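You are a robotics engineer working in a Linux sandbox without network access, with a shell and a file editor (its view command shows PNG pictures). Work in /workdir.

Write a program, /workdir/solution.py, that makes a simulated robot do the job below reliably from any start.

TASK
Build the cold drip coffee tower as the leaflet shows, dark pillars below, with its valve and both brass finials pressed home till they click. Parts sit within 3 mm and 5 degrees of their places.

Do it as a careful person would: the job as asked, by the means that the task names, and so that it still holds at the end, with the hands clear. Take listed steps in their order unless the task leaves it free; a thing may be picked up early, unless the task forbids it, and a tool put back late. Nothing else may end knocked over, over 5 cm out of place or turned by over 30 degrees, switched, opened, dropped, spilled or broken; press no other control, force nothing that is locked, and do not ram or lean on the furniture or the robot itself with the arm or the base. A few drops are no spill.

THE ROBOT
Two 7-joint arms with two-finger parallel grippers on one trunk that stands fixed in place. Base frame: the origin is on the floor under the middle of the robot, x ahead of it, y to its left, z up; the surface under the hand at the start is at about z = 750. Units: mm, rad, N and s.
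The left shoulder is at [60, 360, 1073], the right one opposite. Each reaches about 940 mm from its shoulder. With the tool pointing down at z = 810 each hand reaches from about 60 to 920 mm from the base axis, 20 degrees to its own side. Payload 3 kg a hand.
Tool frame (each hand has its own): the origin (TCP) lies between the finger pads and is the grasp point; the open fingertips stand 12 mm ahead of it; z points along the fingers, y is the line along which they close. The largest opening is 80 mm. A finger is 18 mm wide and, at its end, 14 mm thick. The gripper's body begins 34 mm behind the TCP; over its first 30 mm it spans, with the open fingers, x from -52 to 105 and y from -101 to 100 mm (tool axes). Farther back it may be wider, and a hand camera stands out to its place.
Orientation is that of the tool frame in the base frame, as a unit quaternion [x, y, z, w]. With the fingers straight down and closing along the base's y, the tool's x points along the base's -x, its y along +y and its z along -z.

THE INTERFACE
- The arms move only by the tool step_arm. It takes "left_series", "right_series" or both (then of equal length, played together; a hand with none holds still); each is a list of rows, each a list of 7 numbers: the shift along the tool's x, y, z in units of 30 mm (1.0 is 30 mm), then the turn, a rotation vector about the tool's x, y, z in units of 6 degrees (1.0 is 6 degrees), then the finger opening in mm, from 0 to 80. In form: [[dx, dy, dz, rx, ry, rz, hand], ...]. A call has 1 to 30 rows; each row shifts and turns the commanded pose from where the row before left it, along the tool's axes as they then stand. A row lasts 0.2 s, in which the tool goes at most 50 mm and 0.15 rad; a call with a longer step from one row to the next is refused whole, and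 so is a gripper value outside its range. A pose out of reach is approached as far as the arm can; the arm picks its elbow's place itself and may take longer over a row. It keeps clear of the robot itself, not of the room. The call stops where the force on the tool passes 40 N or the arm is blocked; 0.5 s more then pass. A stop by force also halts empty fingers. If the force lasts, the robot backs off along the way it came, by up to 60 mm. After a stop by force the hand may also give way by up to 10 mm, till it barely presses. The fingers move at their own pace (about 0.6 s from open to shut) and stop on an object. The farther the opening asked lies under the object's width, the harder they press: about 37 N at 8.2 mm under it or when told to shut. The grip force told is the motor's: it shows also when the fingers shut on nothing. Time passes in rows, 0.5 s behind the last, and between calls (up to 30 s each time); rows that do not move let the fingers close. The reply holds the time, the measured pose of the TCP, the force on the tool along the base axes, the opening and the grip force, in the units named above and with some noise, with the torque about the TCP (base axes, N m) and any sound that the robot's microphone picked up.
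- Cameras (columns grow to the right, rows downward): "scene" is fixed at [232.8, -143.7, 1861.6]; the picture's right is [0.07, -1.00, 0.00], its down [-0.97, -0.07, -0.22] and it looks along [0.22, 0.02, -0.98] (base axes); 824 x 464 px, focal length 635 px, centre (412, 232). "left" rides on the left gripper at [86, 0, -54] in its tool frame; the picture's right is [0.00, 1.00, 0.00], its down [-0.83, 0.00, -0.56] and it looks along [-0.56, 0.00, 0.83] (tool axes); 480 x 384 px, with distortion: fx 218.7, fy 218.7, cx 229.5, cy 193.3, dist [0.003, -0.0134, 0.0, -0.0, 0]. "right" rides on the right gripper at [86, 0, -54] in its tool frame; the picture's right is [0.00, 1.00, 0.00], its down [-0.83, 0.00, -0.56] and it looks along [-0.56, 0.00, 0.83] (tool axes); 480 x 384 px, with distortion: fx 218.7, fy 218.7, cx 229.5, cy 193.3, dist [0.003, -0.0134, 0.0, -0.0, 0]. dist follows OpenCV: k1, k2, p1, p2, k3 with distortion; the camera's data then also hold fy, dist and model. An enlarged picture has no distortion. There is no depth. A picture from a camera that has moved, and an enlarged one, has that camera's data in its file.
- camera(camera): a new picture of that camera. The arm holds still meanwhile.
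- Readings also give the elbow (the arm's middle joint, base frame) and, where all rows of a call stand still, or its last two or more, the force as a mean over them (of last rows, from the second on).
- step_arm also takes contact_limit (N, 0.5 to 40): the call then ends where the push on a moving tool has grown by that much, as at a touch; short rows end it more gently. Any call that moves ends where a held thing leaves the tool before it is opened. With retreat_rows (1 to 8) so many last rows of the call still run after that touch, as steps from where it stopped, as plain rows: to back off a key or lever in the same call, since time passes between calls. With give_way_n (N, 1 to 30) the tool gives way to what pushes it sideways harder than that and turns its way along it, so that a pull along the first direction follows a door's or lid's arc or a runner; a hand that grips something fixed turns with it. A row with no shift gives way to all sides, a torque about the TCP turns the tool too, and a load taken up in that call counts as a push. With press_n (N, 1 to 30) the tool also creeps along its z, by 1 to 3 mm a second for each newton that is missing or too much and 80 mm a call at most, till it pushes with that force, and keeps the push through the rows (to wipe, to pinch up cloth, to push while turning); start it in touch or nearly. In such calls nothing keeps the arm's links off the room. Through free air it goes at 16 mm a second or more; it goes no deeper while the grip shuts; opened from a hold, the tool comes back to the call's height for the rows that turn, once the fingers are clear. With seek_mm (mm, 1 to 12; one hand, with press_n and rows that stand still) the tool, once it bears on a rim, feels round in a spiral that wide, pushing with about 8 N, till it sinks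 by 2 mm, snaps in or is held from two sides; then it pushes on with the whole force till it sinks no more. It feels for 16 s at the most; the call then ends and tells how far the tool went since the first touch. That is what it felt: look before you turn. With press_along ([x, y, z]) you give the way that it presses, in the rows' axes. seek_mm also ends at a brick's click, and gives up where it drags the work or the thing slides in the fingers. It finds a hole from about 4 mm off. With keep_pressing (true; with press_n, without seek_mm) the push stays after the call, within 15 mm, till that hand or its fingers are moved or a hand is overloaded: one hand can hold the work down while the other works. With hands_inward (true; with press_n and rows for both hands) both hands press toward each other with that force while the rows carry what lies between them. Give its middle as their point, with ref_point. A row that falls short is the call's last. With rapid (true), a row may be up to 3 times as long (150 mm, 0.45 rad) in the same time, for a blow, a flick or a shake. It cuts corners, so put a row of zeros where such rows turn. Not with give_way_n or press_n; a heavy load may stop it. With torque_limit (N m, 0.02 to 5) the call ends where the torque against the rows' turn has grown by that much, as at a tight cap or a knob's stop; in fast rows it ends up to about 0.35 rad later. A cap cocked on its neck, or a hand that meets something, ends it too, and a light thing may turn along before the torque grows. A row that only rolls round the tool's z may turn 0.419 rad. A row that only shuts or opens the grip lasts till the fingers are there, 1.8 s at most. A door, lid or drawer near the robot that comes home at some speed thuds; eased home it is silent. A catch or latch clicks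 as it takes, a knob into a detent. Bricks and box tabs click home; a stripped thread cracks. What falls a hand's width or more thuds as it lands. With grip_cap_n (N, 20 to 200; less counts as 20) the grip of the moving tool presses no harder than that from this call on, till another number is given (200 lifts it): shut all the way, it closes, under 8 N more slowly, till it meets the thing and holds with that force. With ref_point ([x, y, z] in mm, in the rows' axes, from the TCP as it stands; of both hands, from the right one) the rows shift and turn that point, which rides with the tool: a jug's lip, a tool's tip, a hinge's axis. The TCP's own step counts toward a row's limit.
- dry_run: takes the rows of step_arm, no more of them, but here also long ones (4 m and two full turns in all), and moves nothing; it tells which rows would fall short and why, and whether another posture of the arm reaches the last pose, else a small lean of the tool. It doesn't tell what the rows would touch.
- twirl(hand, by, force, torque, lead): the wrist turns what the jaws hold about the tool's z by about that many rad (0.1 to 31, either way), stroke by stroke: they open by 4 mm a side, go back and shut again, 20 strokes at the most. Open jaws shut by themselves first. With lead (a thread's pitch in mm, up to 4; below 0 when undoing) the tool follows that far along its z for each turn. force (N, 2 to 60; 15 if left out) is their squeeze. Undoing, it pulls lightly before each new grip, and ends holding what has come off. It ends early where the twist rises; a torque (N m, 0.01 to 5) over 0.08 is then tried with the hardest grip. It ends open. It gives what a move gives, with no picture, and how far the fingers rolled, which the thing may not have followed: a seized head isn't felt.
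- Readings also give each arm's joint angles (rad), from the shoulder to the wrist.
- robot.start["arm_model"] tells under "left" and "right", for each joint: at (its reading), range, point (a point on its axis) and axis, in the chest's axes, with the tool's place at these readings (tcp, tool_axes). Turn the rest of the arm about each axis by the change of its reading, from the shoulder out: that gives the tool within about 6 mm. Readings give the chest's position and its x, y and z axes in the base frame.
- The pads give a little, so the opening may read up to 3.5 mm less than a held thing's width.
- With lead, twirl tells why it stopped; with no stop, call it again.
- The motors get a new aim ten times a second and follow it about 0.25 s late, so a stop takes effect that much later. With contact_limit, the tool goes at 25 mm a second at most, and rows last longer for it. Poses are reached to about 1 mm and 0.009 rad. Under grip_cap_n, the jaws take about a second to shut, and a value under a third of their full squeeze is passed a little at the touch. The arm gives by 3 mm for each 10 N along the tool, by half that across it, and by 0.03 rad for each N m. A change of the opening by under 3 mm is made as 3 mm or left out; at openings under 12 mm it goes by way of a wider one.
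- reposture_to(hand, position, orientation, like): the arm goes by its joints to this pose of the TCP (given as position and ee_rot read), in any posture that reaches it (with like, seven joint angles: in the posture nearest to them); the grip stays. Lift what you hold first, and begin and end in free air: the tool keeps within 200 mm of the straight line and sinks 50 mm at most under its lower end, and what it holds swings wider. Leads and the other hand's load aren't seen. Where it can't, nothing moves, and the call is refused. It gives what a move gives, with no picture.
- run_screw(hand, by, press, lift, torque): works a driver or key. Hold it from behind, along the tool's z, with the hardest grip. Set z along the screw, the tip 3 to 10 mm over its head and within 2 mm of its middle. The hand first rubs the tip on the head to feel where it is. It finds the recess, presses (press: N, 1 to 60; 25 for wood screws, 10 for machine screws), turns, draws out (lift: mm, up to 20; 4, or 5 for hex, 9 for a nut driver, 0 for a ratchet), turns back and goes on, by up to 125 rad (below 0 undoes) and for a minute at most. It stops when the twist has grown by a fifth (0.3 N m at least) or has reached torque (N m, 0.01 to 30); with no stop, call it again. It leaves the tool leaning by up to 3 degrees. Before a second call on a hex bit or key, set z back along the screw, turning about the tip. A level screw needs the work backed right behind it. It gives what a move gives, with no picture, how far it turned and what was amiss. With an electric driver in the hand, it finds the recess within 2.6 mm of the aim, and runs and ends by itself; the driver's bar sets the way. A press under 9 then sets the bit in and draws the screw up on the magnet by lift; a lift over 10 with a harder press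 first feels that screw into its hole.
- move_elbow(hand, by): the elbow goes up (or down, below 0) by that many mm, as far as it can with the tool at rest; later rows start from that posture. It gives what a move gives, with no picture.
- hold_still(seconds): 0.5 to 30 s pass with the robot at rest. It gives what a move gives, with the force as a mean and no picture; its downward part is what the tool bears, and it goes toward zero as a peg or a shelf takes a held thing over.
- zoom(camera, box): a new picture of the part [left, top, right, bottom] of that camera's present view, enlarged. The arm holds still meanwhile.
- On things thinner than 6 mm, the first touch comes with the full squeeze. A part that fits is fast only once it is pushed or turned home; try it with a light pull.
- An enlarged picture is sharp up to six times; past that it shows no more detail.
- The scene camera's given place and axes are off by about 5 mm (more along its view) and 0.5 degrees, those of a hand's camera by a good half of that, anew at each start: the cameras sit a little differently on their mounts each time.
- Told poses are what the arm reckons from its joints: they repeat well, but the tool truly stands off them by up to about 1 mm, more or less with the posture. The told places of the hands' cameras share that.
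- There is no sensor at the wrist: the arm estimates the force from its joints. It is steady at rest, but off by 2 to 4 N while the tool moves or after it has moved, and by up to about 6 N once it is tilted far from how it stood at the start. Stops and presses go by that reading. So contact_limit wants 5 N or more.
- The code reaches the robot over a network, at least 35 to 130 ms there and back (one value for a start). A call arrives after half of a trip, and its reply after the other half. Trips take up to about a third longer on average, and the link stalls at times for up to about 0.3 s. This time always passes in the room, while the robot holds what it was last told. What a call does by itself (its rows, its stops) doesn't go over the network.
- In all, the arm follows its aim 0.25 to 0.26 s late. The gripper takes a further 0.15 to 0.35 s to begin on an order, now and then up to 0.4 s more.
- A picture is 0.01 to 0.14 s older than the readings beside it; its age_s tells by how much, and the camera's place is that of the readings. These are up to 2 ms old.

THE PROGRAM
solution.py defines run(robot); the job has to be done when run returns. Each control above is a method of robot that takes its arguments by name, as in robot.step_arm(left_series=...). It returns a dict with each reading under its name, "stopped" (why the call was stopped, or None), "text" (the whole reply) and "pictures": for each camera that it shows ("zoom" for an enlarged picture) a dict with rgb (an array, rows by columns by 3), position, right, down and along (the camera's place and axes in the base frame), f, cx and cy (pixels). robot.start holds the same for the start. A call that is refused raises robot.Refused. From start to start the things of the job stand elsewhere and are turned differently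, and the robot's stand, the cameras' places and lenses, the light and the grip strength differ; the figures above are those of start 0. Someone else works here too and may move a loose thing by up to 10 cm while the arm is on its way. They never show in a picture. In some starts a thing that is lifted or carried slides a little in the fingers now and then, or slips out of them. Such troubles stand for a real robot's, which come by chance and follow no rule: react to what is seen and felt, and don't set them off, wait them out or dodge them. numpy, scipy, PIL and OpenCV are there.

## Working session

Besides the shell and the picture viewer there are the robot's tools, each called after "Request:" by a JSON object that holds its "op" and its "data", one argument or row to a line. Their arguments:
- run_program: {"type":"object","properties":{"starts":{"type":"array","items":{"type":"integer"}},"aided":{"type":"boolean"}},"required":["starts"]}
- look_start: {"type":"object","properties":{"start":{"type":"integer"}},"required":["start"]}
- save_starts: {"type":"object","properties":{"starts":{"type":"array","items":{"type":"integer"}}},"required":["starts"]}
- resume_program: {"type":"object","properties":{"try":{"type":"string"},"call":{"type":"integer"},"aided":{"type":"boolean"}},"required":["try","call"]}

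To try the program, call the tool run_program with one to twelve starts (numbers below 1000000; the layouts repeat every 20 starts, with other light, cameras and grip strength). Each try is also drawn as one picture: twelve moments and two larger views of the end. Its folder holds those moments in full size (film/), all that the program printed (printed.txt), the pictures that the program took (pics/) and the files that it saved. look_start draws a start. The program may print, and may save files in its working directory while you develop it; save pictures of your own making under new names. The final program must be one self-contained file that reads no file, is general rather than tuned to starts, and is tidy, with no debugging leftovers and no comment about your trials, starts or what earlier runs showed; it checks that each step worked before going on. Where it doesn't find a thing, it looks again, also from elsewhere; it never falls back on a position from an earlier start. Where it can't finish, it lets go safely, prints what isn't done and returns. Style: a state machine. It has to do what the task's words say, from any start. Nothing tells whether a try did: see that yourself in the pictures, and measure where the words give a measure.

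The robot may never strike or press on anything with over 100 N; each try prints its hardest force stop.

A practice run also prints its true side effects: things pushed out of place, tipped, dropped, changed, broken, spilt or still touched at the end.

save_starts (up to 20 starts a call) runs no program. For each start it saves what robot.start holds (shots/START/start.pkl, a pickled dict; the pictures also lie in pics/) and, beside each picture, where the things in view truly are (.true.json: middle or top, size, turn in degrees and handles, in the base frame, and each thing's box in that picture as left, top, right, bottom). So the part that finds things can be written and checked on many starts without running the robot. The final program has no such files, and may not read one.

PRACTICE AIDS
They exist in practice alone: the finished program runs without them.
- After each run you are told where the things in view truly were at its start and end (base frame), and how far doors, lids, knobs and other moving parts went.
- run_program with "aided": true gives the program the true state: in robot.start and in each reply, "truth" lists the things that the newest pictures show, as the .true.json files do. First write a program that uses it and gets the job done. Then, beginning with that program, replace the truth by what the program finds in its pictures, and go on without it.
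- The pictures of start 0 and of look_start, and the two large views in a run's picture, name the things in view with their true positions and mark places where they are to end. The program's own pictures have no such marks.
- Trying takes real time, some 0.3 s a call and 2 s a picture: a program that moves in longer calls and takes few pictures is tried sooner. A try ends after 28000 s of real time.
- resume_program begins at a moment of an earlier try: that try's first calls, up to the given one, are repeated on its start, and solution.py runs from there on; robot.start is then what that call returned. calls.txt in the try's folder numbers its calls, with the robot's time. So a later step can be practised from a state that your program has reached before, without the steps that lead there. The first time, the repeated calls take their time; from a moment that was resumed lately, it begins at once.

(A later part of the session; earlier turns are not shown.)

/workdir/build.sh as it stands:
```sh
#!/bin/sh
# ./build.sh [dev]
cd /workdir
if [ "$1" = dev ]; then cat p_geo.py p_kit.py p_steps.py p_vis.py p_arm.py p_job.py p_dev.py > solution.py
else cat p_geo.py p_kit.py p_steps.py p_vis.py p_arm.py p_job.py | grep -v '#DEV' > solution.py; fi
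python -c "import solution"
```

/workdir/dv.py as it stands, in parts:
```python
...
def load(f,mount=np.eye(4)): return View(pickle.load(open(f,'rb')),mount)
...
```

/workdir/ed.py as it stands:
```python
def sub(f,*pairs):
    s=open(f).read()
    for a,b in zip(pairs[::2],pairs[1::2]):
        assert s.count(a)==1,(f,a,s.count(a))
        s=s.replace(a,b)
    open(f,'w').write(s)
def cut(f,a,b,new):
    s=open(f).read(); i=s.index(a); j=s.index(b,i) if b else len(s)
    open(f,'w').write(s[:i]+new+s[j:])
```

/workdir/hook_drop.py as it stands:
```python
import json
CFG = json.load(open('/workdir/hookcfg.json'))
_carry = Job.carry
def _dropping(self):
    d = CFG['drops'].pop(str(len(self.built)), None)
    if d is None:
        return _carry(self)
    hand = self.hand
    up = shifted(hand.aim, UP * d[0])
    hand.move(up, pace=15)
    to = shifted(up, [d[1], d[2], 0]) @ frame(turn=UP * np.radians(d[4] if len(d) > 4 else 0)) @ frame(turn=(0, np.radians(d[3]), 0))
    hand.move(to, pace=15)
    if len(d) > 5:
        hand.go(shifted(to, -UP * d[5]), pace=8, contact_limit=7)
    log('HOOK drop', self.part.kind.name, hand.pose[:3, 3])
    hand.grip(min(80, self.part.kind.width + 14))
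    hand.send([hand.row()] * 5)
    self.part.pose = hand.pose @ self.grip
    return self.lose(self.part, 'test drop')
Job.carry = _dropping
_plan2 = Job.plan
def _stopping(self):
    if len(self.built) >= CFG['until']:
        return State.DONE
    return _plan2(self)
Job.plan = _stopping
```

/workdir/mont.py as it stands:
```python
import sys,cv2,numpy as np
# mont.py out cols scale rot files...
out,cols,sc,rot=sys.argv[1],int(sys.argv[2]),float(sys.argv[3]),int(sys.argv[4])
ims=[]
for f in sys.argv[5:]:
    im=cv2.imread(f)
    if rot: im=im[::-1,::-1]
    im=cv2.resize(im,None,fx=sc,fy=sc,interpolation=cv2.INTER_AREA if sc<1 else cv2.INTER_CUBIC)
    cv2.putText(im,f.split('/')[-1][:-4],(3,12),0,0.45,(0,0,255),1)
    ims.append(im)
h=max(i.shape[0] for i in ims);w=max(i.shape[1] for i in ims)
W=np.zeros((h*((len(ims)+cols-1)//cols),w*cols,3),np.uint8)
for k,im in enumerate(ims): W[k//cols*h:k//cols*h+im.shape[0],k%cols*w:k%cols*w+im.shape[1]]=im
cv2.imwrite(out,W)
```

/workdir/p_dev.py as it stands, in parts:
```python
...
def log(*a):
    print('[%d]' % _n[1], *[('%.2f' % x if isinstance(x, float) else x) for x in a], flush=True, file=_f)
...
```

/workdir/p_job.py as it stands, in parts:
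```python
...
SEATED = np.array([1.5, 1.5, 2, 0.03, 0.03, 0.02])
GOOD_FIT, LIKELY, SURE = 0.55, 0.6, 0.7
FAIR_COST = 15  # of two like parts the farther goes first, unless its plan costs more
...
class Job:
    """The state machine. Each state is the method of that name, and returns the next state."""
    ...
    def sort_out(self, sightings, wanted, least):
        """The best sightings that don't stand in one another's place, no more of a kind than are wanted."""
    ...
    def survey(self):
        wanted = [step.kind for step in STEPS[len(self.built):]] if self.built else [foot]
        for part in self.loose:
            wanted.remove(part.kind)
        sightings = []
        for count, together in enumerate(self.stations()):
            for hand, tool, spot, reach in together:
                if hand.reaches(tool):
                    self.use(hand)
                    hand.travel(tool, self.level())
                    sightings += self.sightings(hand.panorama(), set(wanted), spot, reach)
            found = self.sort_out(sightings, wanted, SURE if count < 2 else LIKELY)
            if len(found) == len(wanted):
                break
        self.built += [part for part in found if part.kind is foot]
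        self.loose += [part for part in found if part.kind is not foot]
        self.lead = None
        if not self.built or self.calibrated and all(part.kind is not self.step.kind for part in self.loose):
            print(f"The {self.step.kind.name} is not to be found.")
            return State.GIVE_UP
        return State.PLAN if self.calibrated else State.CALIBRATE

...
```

```bash
cd /workdir; python - <<'E'
from ed import *
sub('p_job.py','''            if len(found) == len(wanted):
                break
''','''            if len(found) == len(wanted):
                break
        else:
            found = self.sort_out(sightings, wanted, FAINT)
''',
'''GOOD_FIT, LIKELY, SURE = 0.55, 0.6, 0.7''','''FAINT, GOOD_FIT, LIKELY, SURE = 0.42, 0.55, 0.6, 0.7''')
sub('hook_drop.py',"CFG = json.load(open('/workdir/hookcfg.json'))\n","""CFG = json.load(open('/workdir/hookcfg.json'))
_init = Job.__init__
def _seeded(self, robot):
    _init(self, robot)
    if 'random' in CFG:
        g = np.random.default_rng(int(abs(sum(robot.start['left_position'])) * 10))
        CFG['drops'] = {}
        for k in CFG['random']:
            k = g.choice(k)
            low = g.random() < CFG['forced']
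            CFG['drops'][str(k)] = [110, g.uniform(-10, 40), g.uniform(-30, 30), -g.uniform(25, 40), g.uniform(-50, 50), 60] if low else [g.uniform(30, 150), g.uniform(-15, 15), g.uniform(-15, 15), g.uniform(-10, 10), 0]
            if low and k in (12, 13): CFG['drops'][str(k)][3] = 42; CFG['drops'][str(k)][5] = 90
        log('HOOK', {k: np.round(v) for k, v in CFG['drops'].items()})
Job.__init__ = _seeded
""")
E
cp hook_drop.py hook.py; echo '{"random":[[3,4],[9,10],[12,13],[15]],"forced":0.6,"drops":{},"until":18}' > hookcfg.json; ./build.sh dev
```

```text
(no output)
```

Request:
{"op": "run_program", "data": {
  "starts": [43,42,38,52],
  "aided": true
}}

```text
start 43: the program ran to its end; ended at 1879 s after 892 calls; force stops 1, the hardest at 40 N; side effects: none; picture: runs/030_start43/film.png
truly, at the start (base frame, mm): drip tower foot middle [500.0, -45.0, 766.0], turned -90.0 degrees; tower deck middle [456.0, 304.0, 766.0], turned -89.0 degrees; tower deck middle [372.0, 303.0, 766.0], turned -89.0 degrees; long dark pillar middle [461.0, 188.0, 812.0], turned -89.0 degrees; long dark pillar middle [462.0, 124.0, 812.0], turned -89.0 degrees; short pale pillar middle [395.0, 188.0, 802.0], turned -89.0 degrees; short pale pillar middle [396.0, 124.0, 802.0], turned -89.0 degrees; white drip spreader middle [322.0, 127.0, 762.0], turned -89.0 degrees; glass carafe middle [440.0, -236.0, 786.0], turned -92.0 degrees; glass brew cylinder middle [436.0, -336.0, 782.0], turned -92.0 degrees; glass water tank middle [433.0, -440.0, 785.0], turned -92.0 degrees; brass finial middle [305.0, 353.0, 767.0], turned -89.0 degrees; brass finial middle [306.0, 291.0, 767.0], turned -89.0 degrees; brass drip valve middle [321.0, 191.0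, 797.0], turned -89.0 degrees; green ice cream ball middle [631.0, -288.0, 779.0], turned -50.0 degrees; blue ice cream ball middle [613.0, -320.0, 779.0], turned -10.0 degrees
truly, at the end (base frame, mm): drip tower foot middle [500.0, -45.0, 766.0], turned -90.0 degrees; tower deck middle [500.0, -46.0, 863.0], turned -90.0 degrees; tower deck middle [500.0, -45.0, 945.0], turned -90.0 degrees; long dark pillar middle [500.0, 17.0, 824.0], turned -92.0 degrees; long dark pillar middle [500.0, -107.0, 824.0], turned 67.0 degrees; short pale pillar middle [500.0, -107.0, 916.0], turned 157.0 degrees; short pale pillar middle [499.0, 17.0, 916.0], turned -60.0 degrees; white drip spreader middle [500.0, -46.0, 920.0], turned -135.0 degrees; glass carafe middle [500.0, -45.0, 798.0], turned -73.0 degrees; black drip catcher middle [500.0, -45.0, 831.0], turned -119.0 degrees; glass brew cylinder middle [500.0, -46.0, 882.0], turned -89.0 degrees; steel coffee filter middle [500.0, -46.0, 894.0], turned -98.0 degrees; glass water tank middle [433.0, -440.0, 785.0], turned -92.0 degrees; wooden tank cover middle [329.0, -436.0, 765.0], turned -92.0 degrees; brass finial middle [330.0, 360.0, 764.0], turned -63.0 degrees; brass finial middle [499.0, 17.0, 964.0], turned -64.0 degrees
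Step 2: a move was stopped (stopped in row 4 (right hand): the held thing left the tool; the commanded pose is now the measured one).
Step 2: the carafe slipped out of the fingers.
Step 2: the carafe is not where it was.
Step 4: test drop.
Step 4: the fingers missed the dark pillar.
Step 4: the fingers missed the dark pillar.
Step 4: the fingers missed the dark pillar.
Step 4: the fingers missed the dark pillar.
Step 4: the fingers missed the dark pillar.
Step 5: the fingers don't get down to the dark pillar.
Step 5: the fingers don't get down to the dark pillar.
Step 5: the fingers don't get down to the dark pillar.
Step 5: the fingers don't get down to the dark pillar.
Step 5: the dark pillar slipped out of the fingers.
Step 5: the fingers don't get down to the dark pillar.
Step 5: the fingers don't get down to the dark pillar.
Step 6: the deck does not go home.
Step 11: test drop.
Step 14: test drop.
Step 14: the fingers don't get down to the finial.
Step 14: the fingers don't get down to the finial.
Step 14: the fingers don't get down to the finial.
Step 14: the fingers don't get down to the finial.
Step 14: the fingers don't get down to the finial.
Step 14: the fingers don't get down to the finial.
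Step 14: the fingers don't get down to the finial.
Step 14: the fingers don't get down to the finial.
Step 14: the fingers don't get down to the finial.
Not done: finial, water tank, valve, tank cover.

start 42: the program ran to its end; ended at 563 s after 255 calls; force stops 0; side effects: none; picture: runs/030_start42/film.png
truly, at the start (base frame, mm): drip tower foot middle [649.0, -49.0, 766.0], turned 2.0 degrees; tower deck middle [599.0, 406.0, 766.0], turned -89.0 degrees; tower deck middle [515.0, 404.0, 766.0], turned -89.0 degrees; long dark pillar middle [606.0, 290.0, 812.0], turned -89.0 degrees; long dark pillar middle [607.0, 226.0, 812.0], turned -89.0 degrees; short pale pillar middle [540.0, 288.0, 802.0], turned -89.0 degrees; short pale pillar middle [541.0, 224.0, 802.0], turned -89.0 degrees; white drip spreader middle [467.0, 227.0, 762.0], turned -89.0 degrees; glass carafe middle [590.0, -199.0, 786.0], turned -88.0 degrees; black drip catcher middle [486.0, -202.0, 762.0], turned -88.0 degrees; glass brew cylinder middle [593.0, -299.0, 782.0], turned -88.0 degrees; steel coffee filter middle [489.0, -302.0, 778.0], turned -88.0 degrees; glass water tank middle [595.0, -403.0, 785.0], turned -88.0 degrees; wooden tank cover middle [491.0, -406.0, 765.0], turned -88.0 degrees; brass finial middle [448.0, 452.0, 767.0], turned -89.0 degrees; brass finial middle [449.0, 390.0, 767.0], turned -89.0 degrees
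truly, at the end (base frame, mm): drip tower foot middle [649.0, -49.0, 766.0], turned 2.0 degrees; tower deck middle [599.0, 406.0, 766.0], turned -89.0 degrees; tower deck middle [515.0, 404.0, 766.0], turned -89.0 degrees; long dark pillar middle [496.0, -49.0, 808.0], turned 63.0 degrees; long dark pillar middle [711.0, -47.0, 824.0], turned -59.0 degrees; short pale pillar middle [540.0, 288.0, 802.0], turned -89.0 degrees; short pale pillar middle [541.0, 224.0, 802.0], turned -89.0 degrees; white drip spreader middle [467.0, 227.0, 762.0], turned -89.0 degrees; glass carafe middle [649.0, -49.0, 798.0], turned -88.0 degrees; black drip catcher middle [649.0, -49.0, 831.0], turned -62.0 degrees; glass brew cylinder middle [592.0, -300.0, 782.0], turned -88.0 degrees; steel coffee filter middle [489.0, -302.0, 778.0], turned -88.0 degrees; glass water tank middle [595.0, -403.0, 785.0], turned -88.0 degrees; wooden tank cover middle [491.0, -406.0, 765.0], turned -88.0 degrees; brass finial middle [448.0, 452.0, 767.0], turned -89.0 degrees; brass finial middle [449.0, 390.0, 767.0], turned -89.0 degrees
Step 5: test drop.
Step 5: a move was stopped (stopped in row 8 (left hand): the force on the tool changed by as much as was asked; the commanded pose now lies on the row's line, as far along as the tool got).
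Step 5: the fingers don't get down to the dark pillar.
Step 5: a move was stopped (stopped in row 6 (left hand): the force on the tool changed by as much as was asked; the commanded pose now lies on the row's line, as far along as the tool got).
Step 5: the fingers don't get down to the dark pillar.
Step 5: the fingers don't get down to the dark pillar.
Step 5: the fingers don't get down to the dark pillar.
Step 5: the fingers don't get down to the dark pillar.
Not done: dark pillar, deck, brew cylinder, coffee filter, drip spreader, pale pillar, pale pillar, deck, finial, finial, water tank, valve, tank cover.

start 38: the program ran to its end; ended at 1024 s after 452 calls; force stops 0; side effects: none; picture: runs/030_start38/film.png
truly, at the start (base frame, mm): drip tower foot middle [601.0, 100.0, 766.0], turned -96.0 degrees; tower deck middle [550.0, 480.0, 766.0], turned -92.0 degrees; tower deck middle [466.0, 483.0, 766.0], turned -92.0 degrees; long dark pillar middle [550.0, 364.0, 812.0], turned -92.0 degrees; long dark pillar middle [548.0, 300.0, 812.0], turned -92.0 degrees; short pale pillar middle [484.0, 366.0, 802.0], turned -92.0 degrees; short pale pillar middle [482.0, 302.0, 802.0], turned -92.0 degrees; white drip spreader middle [408.0, 309.0, 762.0], turned -92.0 degrees; glass carafe middle [529.0, -81.0, 786.0], turned -90.0 degrees; black drip catcher middle [425.0, -80.0, 762.0], turned -90.0 degrees; glass brew cylinder middle [528.0, -181.0, 782.0], turned -90.0 degrees; steel coffee filter middle [424.0, -180.0, 778.0], turned -90.0 degrees; glass water tank middle [527.0, -285.0, 785.0], turned -90.0 degrees; wooden tank cover middle [423.0, -284.0, 765.0], turned -90.0 degrees; brass finial middle [402.0, 535.0,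 767.0], turned -92.0 degrees; brass finial middle [400.0, 473.0, 767.0], turned -92.0 degrees
truly, at the end (base frame, mm): drip tower foot middle [601.0, 100.0, 766.0], turned -96.0 degrees; tower deck middle [601.0, 100.0, 863.0], turned -97.0 degrees; tower deck middle [466.0, 483.0, 766.0], turned -92.0 degrees; long dark pillar middle [594.0, 38.0, 824.0], turned -90.0 degrees; long dark pillar middle [607.0, 162.0, 824.0], turned -125.0 degrees; short pale pillar middle [608.0, 161.0, 916.0], turned -89.0 degrees; short pale pillar middle [466.0, 327.0, 764.0], turned -56.0 degrees; white drip spreader middle [601.0, 100.0, 920.0], turned -137.0 degrees; glass carafe middle [601.0, 100.0, 798.0], turned -91.0 degrees; black drip catcher middle [601.0, 101.0, 831.0], turned -120.0 degrees; glass brew cylinder middle [601.0, 100.0, 882.0], turned -87.0 degrees; steel coffee filter middle [601.0, 101.0, 894.0], turned -90.0 degrees; glass water tank middle [527.0, -285.0, 785.0], turned -90.0 degrees; wooden tank cover middle [423.0, -284.0, 765.0], turned -90.0 degrees; brass finial middle [402.0, 535.0, 767.0], turned -92.0 degrees; brass finial middle [400.0, 473.0, 767.0], turned -92.0 degrees
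Step 5: test drop.
Step 10: test drop.
Step 11: the fingers don't get down to the pale pillar.
Step 11: the fingers don't get down to the pale pillar.
Step 11: the fingers don't get down to the pale pillar.
Step 11: the fingers don't get down to the pale pillar.
Step 11: the fingers don't get down to the pale pillar.
Step 11: the fingers don't get down to the pale pillar.
Step 11: the fingers don't get down to the pale pillar.
Step 11: the fingers don't get down to the pale pillar.
Step 11: the fingers don't get down to the pale pillar.
Step 11: the fingers don't get down to the pale pillar.
Not done: pale pillar, deck, finial, finial, water tank, valve, tank cover.

start 52: the program ran to its end; ended at 1570 s after 770 calls; force stops 0; side effects: none; picture: runs/030_start52/film.png
truly, at the start (base frame, mm): drip tower foot middle [711.0, -49.0, 766.0], turned -104.0 degrees; tower deck middle [644.0, 325.0, 766.0], turned -87.0 degrees; tower deck middle [560.0, 320.0, 766.0], turned -87.0 degrees; long dark pillar middle [654.0, 209.0, 812.0], turned -87.0 degrees; long dark pillar middle [658.0, 145.0, 812.0], turned -87.0 degrees; short pale pillar middle [588.0, 205.0, 802.0], turned -87.0 degrees; short pale pillar middle [592.0, 142.0, 802.0], turned -87.0 degrees; white drip spreader middle [518.0, 141.0, 762.0], turned -87.0 degrees; glass carafe middle [635.0, -235.0, 786.0], turned -91.0 degrees; black drip catcher middle [531.0, -233.0, 762.0], turned -91.0 degrees; glass brew cylinder middle [634.0, -335.0, 782.0], turned -91.0 degrees; steel coffee filter middle [530.0, -333.0, 778.0], turned -91.0 degrees; glass water tank middle [632.0, -439.0, 785.0], turned -91.0 degrees; wooden tank cover middle [528.0, -437.0, 765.0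], turned -91.0 degrees; brass finial middle [491.0, 366.0, 767.0], turned -87.0 degrees; brass finial middle [495.0, 304.0, 767.0], turned -87.0 degrees
truly, at the end (base frame, mm): drip tower foot middle [711.0, -49.0, 766.0], turned -104.0 degrees; tower deck middle [711.0, -50.0, 863.0], turned -104.0 degrees; tower deck middle [711.0, -49.0, 945.0], turned -103.0 degrees; long dark pillar middle [726.0, 11.0, 824.0], turned -87.0 degrees; long dark pillar middle [697.0, -109.0, 824.0], turned 25.0 degrees; short pale pillar middle [697.0, -109.0, 916.0], turned -162.0 degrees; short pale pillar middle [726.0, 11.0, 916.0], turned -61.0 degrees; white drip spreader middle [711.0, -51.0, 920.0], turned -135.0 degrees; glass carafe middle [711.0, -49.0, 798.0], turned -88.0 degrees; black drip catcher middle [711.0, -49.0, 831.0], turned -121.0 degrees; glass brew cylinder middle [711.0, -50.0, 882.0], turned -91.0 degrees; steel coffee filter middle [711.0, -51.0, 894.0], turned -91.0 degrees; glass water tank middle [712.0, -49.0, 967.0], turned -94.0 degrees; wooden tank cover middle [528.0, -437.0, 765.0], turned -91.0 degrees; brass finial middle [697.0, -109.0, 963.0], turned 113.0 degrees; brass finial middle [726.0, 11.0, 963.0], turned -67.0 degrees
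Step 4: test drop.
Step 11: test drop.
Step 11: the fingers don't get down to the pale pillar.
Step 12: a move was stopped (the arm fell short).
Step 12: a move was stopped (the arm fell short).
Step 12: a move was stopped (stopped in row 9 (left hand): the held thing left the tool; the commanded pose is now the measured one).
Step 12: the deck slipped out of the fingers.
Step 12: a move was stopped (the arm fell short).
Step 12: a move was stopped (the arm fell short).
Step 14: test drop.
Step 16: test drop.
The valve is not to be found.
Not done: valve, tank cover.
```

```bash
cd /workdir; f(){ awk -v a=$2 -v b=$3 '{n=substr($1,2)+0} n>=a&&n<=b' runs/030_start$1/log.txt | grep -E "$4" | cut -c1-150 | sed 's/  */ /g'; }; echo 42; f 42 135 300 "==|touch|SETB|found|HOOK|set down"; echo 38;  f 38 320 420 "==|touch|SETB|found|HOOK|set down"; ls runs/030_start*/pan* | tr '\n' ' ' | sed 's/runs.030_start//g'
```

```text
42
[135] == dark pillar left -0.00 0.00 -0.00
[145] HOOK drop dark pillar [609.6 294.9 941.2]
[148] SETBACK test drop
[158] found dark pillar 0.90 [674.1 269.23 764.61]
[161] == dark pillar left 86.65 53.69 -0.00 cost 14.91 [499.12 -49.34 841.02]
[164] SETBACK a move was stopped (stopped in row 8 (left hand): the force on the tool changed by as much as was asked; the commanded pose now lies on 
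[168] == dark pillar left -93.60 85.79 -3.60 cost 15.36 [ 524.25 -102.49 765.02]
[174] touch [ 1.88 -0.98 29.27]
[174] SETBACK the fingers don't get down to the dark pillar
[177] == dark pillar left -93.57 93.24 -3.57 cost 15.35 [ 524.3 -102.47 766.61]
[181] SETBACK a move was stopped (stopped in row 6 (left hand): the force on the tool changed by as much as was asked; the commanded pose now lies on 
[184] == dark pillar left 86.39 93.26 -63.61 cost 15.93 [451.78 -54.3 766.64]
[196] set down [-0.96 -0.12 -3.59] [-0.4 -1.1 -0.2]
[201] == dark pillar right -62.61 56.74 0.00 cost 3.54 [495.03 -49.34 841.11]
[207] touch [-1.04 0.15 7.51]
[207] SETBACK the fingers don't get down to the dark pillar
[210] == dark pillar right -62.59 56.60 0.00 cost 5.31 [495.25 -49.34 841.12]
[216] touch [ 0.47 -0.16 6.33]
[216] SETBACK the fingers don't get down to the dark pillar
[220] == dark pillar left -62.94 56.53 -0.00 cost 6.09 [495.35 -49.34 841.12]
[226] touch [-0.24 -0.33 5.07]
[226] SETBACK the fingers don't get down to the dark pillar
[230] == dark pillar right 117.41 88.52 -2.59 cost 6.29 [439.53 -97.77 765.02]
[236] touch [-0.58 0.94 4.2 ]
[236] SETBACK the fingers don't get down to the dark pillar
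[240] == dark pillar right -62.58 56.55 -0.00 cost 6.78 [495.32 -49.34 841.12]
[252] set down [-0.89 0.31 -0.59] [-2.2 -0.5 0.7]
38
[320] == pale pillar left -0.00 0.00 0.00
[346] == pale pillar left 34.27 90.01 4.27 cost 5.53 [491.28 102.08 764.74]
[352] touch [ 0.58 -0.26 8.98]
[352] SETBACK the fingers don't get down to the pale pillar
[357] == pale pillar left -145.72 90.06 -85.72 cost 5.90 [423.2 189.17 764.74]
[363] touch [-0.3 -0.32 9.16]
[363] SETBACK the fingers don't get down to the pale pillar
[368] == pale pillar left 34.23 80.16 4.23 cost 6.20 [491.28 102.06 766.12]
[374] touch [-0.43 -0. 9.37]
[374] SETBACK the fingers don't get down to the pale pillar
[379] == pale pillar left -145.70 100.15 -85.70 cost 6.50 [423.19 189.17 766.12]
[385] touch [ 0.06 -0.31 7.18]
[385] SETBACK the fingers don't get down to the pale pillar
[390] == pale pillar left 34.26 105.27 4.26 cost 6.67 [466.28 52.08 766.66]
[396] touch [0.18 0.1 6.44]
[396] SETBACK the fingers don't get down to the pale pillar
[402] == pale pillar left -145.72 75.29 -85.72 cost 6.91 [423.2 189.17 766.66]
[408] touch [-0.72 0.03 9.3 ]
[408] SETBACK the fingers don't get down to the pale pillar
[413] == pale pillar left 34.25 120.32 64.25 cost 7.98 [443.66 185.29 767.63]
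[419] touch [0.85 0.3 5.56]
[419] SETBACK the fingers don't get down to the pale pillar
38/pan011.jpg 38/pan047.jpg 38/pan058.jpg 38/pan160.jpg 38/pan317.jpg 42/pan011.jpg 42/pan045.jpg 42/pan056.jpg 42/pan158.jpg 43/pan011.jpg 43/pan047.jpg 43/pan058.jpg 43/pan069.jpg 43/pan080.jpg 43/pan105.jpg 43/pan122.jpg 43/pan200.jpg 43/pan223.jpg 43/pan246.jpg 43/pan268.jpg 43/pan290.jpg 43/pan312.jpg 43/pan402.jpg 43/pan666.jpg 43/pan811.jpg 52/pan011.jpg 52/pan041.jpg 52/pan052.jpg 52/pan131.jpg 52/pan376.jpg 52/pan459.jpg 52/pan571.jpg 52/pan652.jpg 52/pan662.jpg 52/pan673.jpg 52/pan684.jpg 52/pan694.jpg 52/pan705.jpg 52/pan716.jpg 52/pan726.jpg 52/pan737.jpg 52/pan748.jpg 52/pan758.jpg 52/pan769.jpg 
```

```bash
cd /workdir; python mont.py v/m.png 4 0.33 0 runs/030_start38/pan317.jpg runs/030_start42/pan158.jpg runs/030_start43/pan200.jpg runs/030_start43/pan402.jpg runs/030_start43/pan811.jpg runs/030_start52/pan652.jpg runs/030_start52/pan662.jpg runs/030_start43/pan105.jpg
```

```text
(no output)
```

View /workdir/v/m.png

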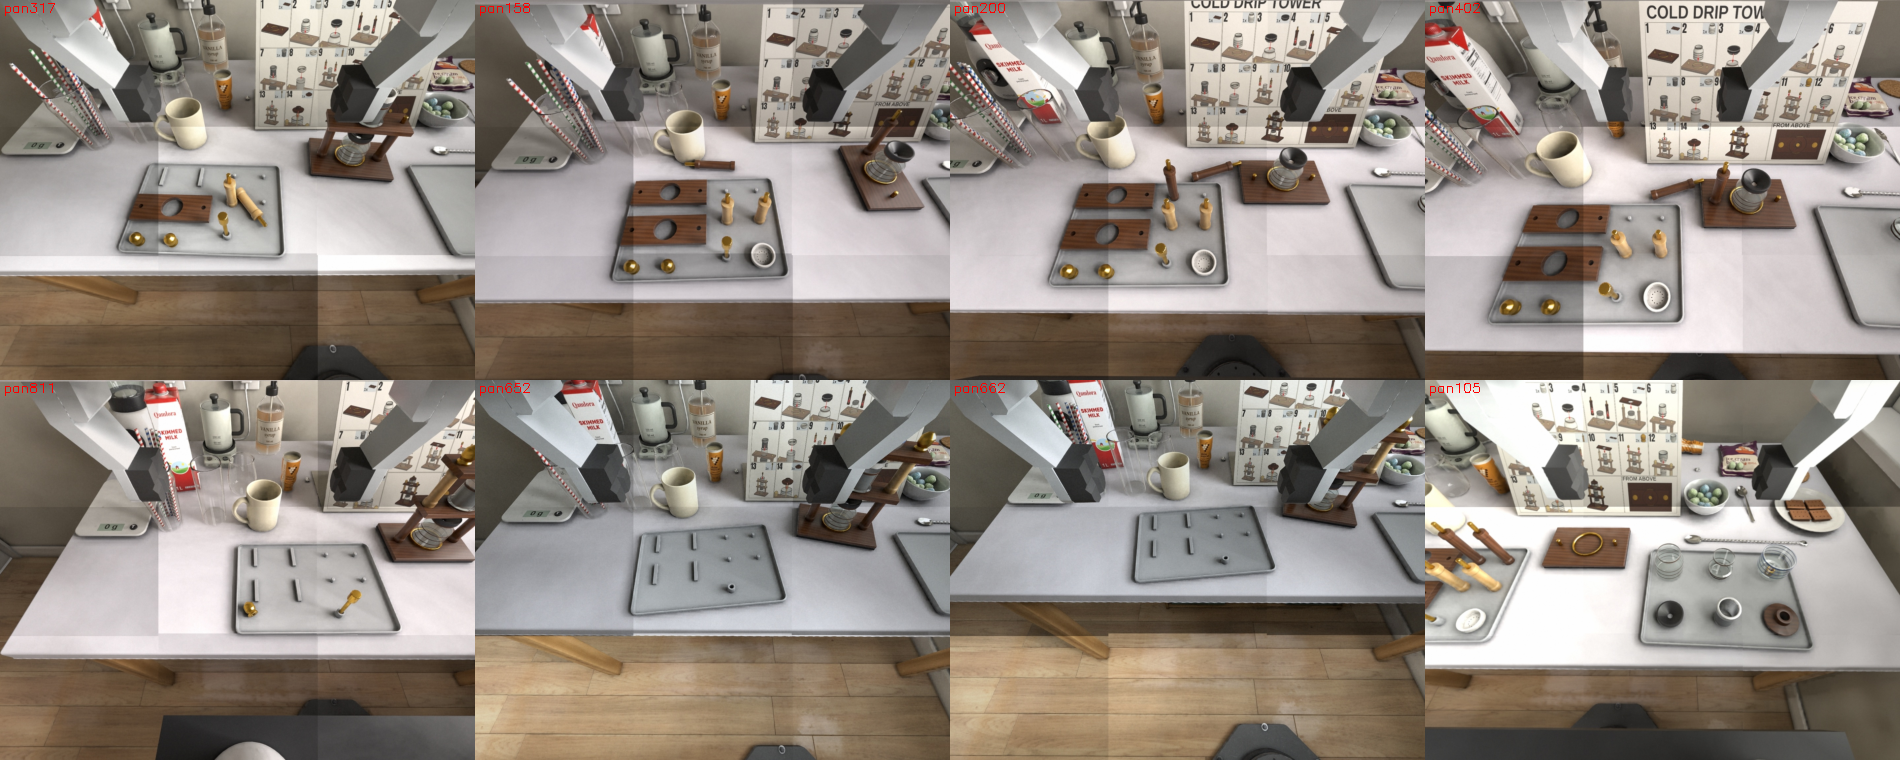

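```bash
cd /workdir; f(){ awk -v a=$2 -v b=$3 '{n=substr($1,2)+0} n>=a&&n<=b' runs/030_start$1/log.txt | grep -E "$4" | cut -c1-170 | sed 's/  */ /g'; }; echo 43; f 43 186 240 "."; f 43 395 402 . ; grep -n "40 N\|passed" runs/030_start43/log.txt | cut -c1-250; f 43 85 125 "SETB|found|hover|TEXT"; echo 52; f 52 420 500 "==|STRAY|SETB|found|TEXT|held|set down"; f 52 636 645 "HOOK|TEXT"
```

```text
43
[187] HOOK drop dark pillar [474.7 136.8 992.1]
[188] TEXT heard: thud [[474.1, 137.5, 991.9]]
[190] SETBACK test drop
[200] found dark pillar 0.84 [502.99 150.63 764.61]
[202] near dark pillar 0.94 [-0.32 -0.25 -0.27] 0.94 0.32
[203] hover 0.88 [ 4.82 -1.67 -7.54] 0.70 83.49
[203] == dark pillar left -71.71 53.49 -11.71 cost 14.26 [293.85 -88.59 793.07]
[206] hover 0.89 [-0.3 -0.41 -0.02] 0.89 83.44
[208] both 0.88 [0.09 0.03 0.26] 0.88 [ 0.14 -0.16 -1.76] 81.52
[210] low 0.94 [ 0.15 -0.19 -0.47] err [-0.92 0.48 0.42]
[211] width 12.00 22 [-1.5 0.8 -0.4]
[213] SETBACK the fingers missed the dark pillar
[223] found dark pillar 0.79 [503.74 150.28 764.61]
[225] near dark pillar 0.95 [-0.1 0.16 0.17] 0.95 0.45
[226] hover 0.76 [ 3.91 -0.02 -3.82] 0.76 85.81
[226] == dark pillar left -71.60 55.81 -11.60 cost 14.10 [291.91 -88.26 789.79]
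[229] hover 0.81 [ 0.15 -0.83 -1.22] 0.81 85.79
[231] both 0.82 [ 0.19 -0.74 -1.2 ] 0.88 [ 0.34 -1.12 -6.14] 82.04
[233] low 0.93 [ 0.45 -0.86 -0.03] err [-1.2 0.56 -1.39]
[234] width 12.30 22 [-1.2 0.7 0.2]
[236] SETBACK the fingers missed the dark pillar
[402] found dark pillar 0.89 [509.25 148.42 764.61]
441:[882]    TEXT stopped in row 6 (left hand): the force on the tool passed its limit at 40 N (the readings are from after the stop); the commanded pose is now the measured one [[337.0, 364.4, 775.8]]
[86] hover 0.95 [ 0.29 0.06 -0.07] 0.95 0.16
[93] TEXT stopped in row 4 (right hand): the held thing left the tool; the commanded pose is now the measured one [[440.3, -236.0, 911.2]]
[93] SETBACK a move was stopped (stopped in row 4 (right hand): the held thing left the tool; the commanded pose is now the measured one)
[95] SETBACK the carafe slipped out of the fingers
[105] found carafe 0.78 [ 438.3 -229.12 754. ]
[108] hover 0.94 [ 1.1 0.2 -0.17] 0.94 0.15
[111] hover 0.36 [-6.56 5.69 0.1 ] 0.36 0.17
[112] SETBACK the carafe is not where it was
[122] found carafe 0.81 [ 409.08 -226.28 754. ]
[125] hover 0.95 [ 0.19 0.87 -0.17] 0.95 0.12
52
[432] == deck left 4.28 0.00 -13.95
[442] TEXT left hand out of reach, approached as far as the arm can: row 16 (row 16: joint 1 at its end (1 is at the shoulder); short by 28.0 mm and 0.017 rad) [[669.2
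[442] STRAYED [51.85 78.92 3.65] [ 0. -0. -0.08] [ 1.7 -0.6 -0.9] [ 669.2 -6.9 1014.2]
[442] SETBACK a move was stopped (the arm fell short)
[444] TEXT left hand out of reach, approached as far as the arm can: row 2 (row 2: joint 1 at its end (1 is at the shoulder); short by 5.0 mm and 0.0 rad) [[670.0, -5.
[444] STRAYED [-0.53 1.85 17.1 ] [ 0. -0. 0.] [ 0.6 -0.4 -2.9] [ 670. -5.2 1022.1]
[444] SETBACK a move was stopped (the arm fell short)
[447] TEXT stopped in row 9 (left hand): the held thing left the tool; the commanded pose is now the measured one [[567.8, 273.2, 910.8]]
[447] SETBACK a move was stopped (stopped in row 9 (left hand): the held thing left the tool; the commanded pose is now the measured one)
[449] SETBACK the deck slipped out of the fingers
[459] found deck 0.96 [561.16 361.73 761. ]
[463] == deck left 4.24 10.00 166.05
[475] held 0.98 [ 0.13 0.58 -0.92] [ 0.02 -0.01 -0.26] 53.50
[479] TEXT left hand out of reach, approached as far as the arm can: row 1 (row 1: joint 1 at its end (1 is at the shoulder); short by 8.0 mm and 0.0 rad) [[722.6, -0.
[479] STRAYED [ 6.06 -0.75 -31.03] [-0. 0. -0.01] [-0.5 0.5 -0.9] [ 722.6 -0. 1019.8]
[479] SETBACK a move was stopped (the arm fell short)
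[481] TEXT left hand out of reach, approached as far as the arm can: row 2 (row 2: joint 1 at its end (1 is at the shoulder); short by 5.0 mm and 0.0 rad) [[723.0, 0.8
[481] STRAYED [-2.86 -0.89 17.26] [-0. 0. -0.] [-1.2 -0.6 -1.6] [ 723. 0.8 1027.3]
[481] SETBACK a move was stopped (the arm fell short)
[485] set down [ 0.68 -0.98 0.18] [2.2 0.1 0. ]
[489] == deck left 1.47 10.00 -14.09
[500] held 0.97 [-1.04 -0.68 0.21] [ 0.01 0.14 -0.69] 53.50
[639] HOOK drop valve [555. 227.1 885.7]
[641] TEXT heard: thud, thud [[555.0, 227.1, 885.7]]
```

```bash
cd /workdir; f(){ awk -v a=$2 -v b=$3 '{n=substr($1,2)+0} n>=a&&n<=b' runs/030_start$1/log.txt | grep -E "$4" | cut -c1-170 | sed 's/  */ /g'; }; f 43 866 884 .; f 43 476 560 "SETB|held|rim|pressed| at|guide"; python - <<'E'
import pickle
d=pickle.load(open('shots/3/start.pkl','rb'))
for s in ('left','right'): print(d['arm_model'][s]['range'])
E
python mont.py v/m2.png 4 0.8 1 runs/030_start43/o203.jpg runs/030_start43/o206.jpg runs/030_start43/o210.jpg runs/030_start43/o233.jpg
```

```text
[867] hover 0.97 [-1.32 -0.3 -0.22] 0.97 87.27
[867] == finial left 29.13 43.27 -0.00 cost 8.76 [ 493.68 -107.52 970.94]
[870] hover 0.98 [0.78 0.07 0.23] 0.98 87.25
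[872] both 0.94 [0.13 0.08 0.47] 0.95 [0.23 0.12 0.08] 86.10
[873] touch [ 0.36 -0.14 8. ]
[873] SETBACK the fingers don't get down to the finial
[876] hover 0.85 [ 0.17 -0.24 -0.68] 0.85 87.17
[876] == finial left 29.15 72.17 -30.85 cost 8.95 [ 331. -100.61 765.11]
[879] hover 0.97 [0.55 0.72 0.27] 0.97 87.16
[881] both 0.91 [-0.19 -0.2 1.23] 0.90 [-0.3 -0.27 1.57] 87.31
[882] TEXT stopped in row 6 (left hand): the force on the tool passed its limit at 40 N (the readings are from after the stop); the commanded pose is now the measured 
[882] touch [1.01 0.5 7.07]
[882] SETBACK the fingers don't get down to the finial
[477] rim [0. 0.] [ 0.32 -0.56 12.88] [-0.5 0.3 1.2] 
[478] at 3 [ 0.22 -0.56 3.48] [ 1.4 -0.7 1.5] 
[479] at -3 [ 0.44 -0.46 -0.32] [ 0. -1.7 6. ] 
[497] held 0.95 [-0.19 1.2 -0.12] [ 0.04 0.34 -0.14] 53.40
[499] guide 0.98 [ 0.33 0.22 -0.03] [ 0.61 0.5 -0.03]
[500] guide 0.99 [-0.02 0.22 -0.01] [ 0.67 -0.11 -0.01]
[504] rim [0. 0.] [-0.07 -0.3 18.48] [ 0.2 -0.7 -0.7] 
[505] at 3 [ 0.67 -0.2 4.98] [-0.5 0.6 4.9] 
[506] at -3 [ 1.49 -0.85 4.78] [ 0. 0.9 -0.1] STOP
[508] pressed 10 [1. 0.02 4.49] [ 0.3 -0.4 0.4] False
[508] SETBACK the deck does not go home
[511] held 0.96 [0.85 0.43 4.99] [0.16 0.72 0. ] 53.00
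[513] guide 0.98 [-0.56 -0.25 -0.03] [ 0.06 0.25 -0.06]
[514] guide 0.99 [-0.24 -0.35 -0.02] [ 0.43 -0.45 -0.03]
[518] rim [0. 0.] [ 0.06 -0.03 18.4 ] [-0.2 0. -0.2] 
[519] at 3 [ 0.1 -0.23 3. ] [ 0. -0.3 0.1] 
[520] at -3 [ 0.46 -0.73 -0.1 ] [-0.4 -0.3 1. ] STOP
[539] held 0.97 [0.07 0.2 0.04] [ 0.01 -0.03 0. ] 42.40
[544] rim [0. 0.] [0.6 0.02 8.72] [ 1. -1.7 0.7] 
[545] at 3 [ 0.2 -0.08 2.32] [-0.6 -0.8 1.4] 
[546] at -3 [0.5 0.32 0.32] [-0.2 -1.1 1.6] STOP
[[-2.86234, 2.86234], [-1.72788, 1.72788], [-2.86234, 2.86234], [0.10472, 3.03687], [-2.86234, 2.86234], [-0.57596, 3.12414], [-3.64774, 2.07694]]
[[-2.86234, 2.86234], [-1.72788, 1.72788], [-2.86234, 2.86234], [0.10472, 3.03687], [-2.86234, 2.86234], [-0.57596, 3.12414], [-3.64774, 2.07694]]
```

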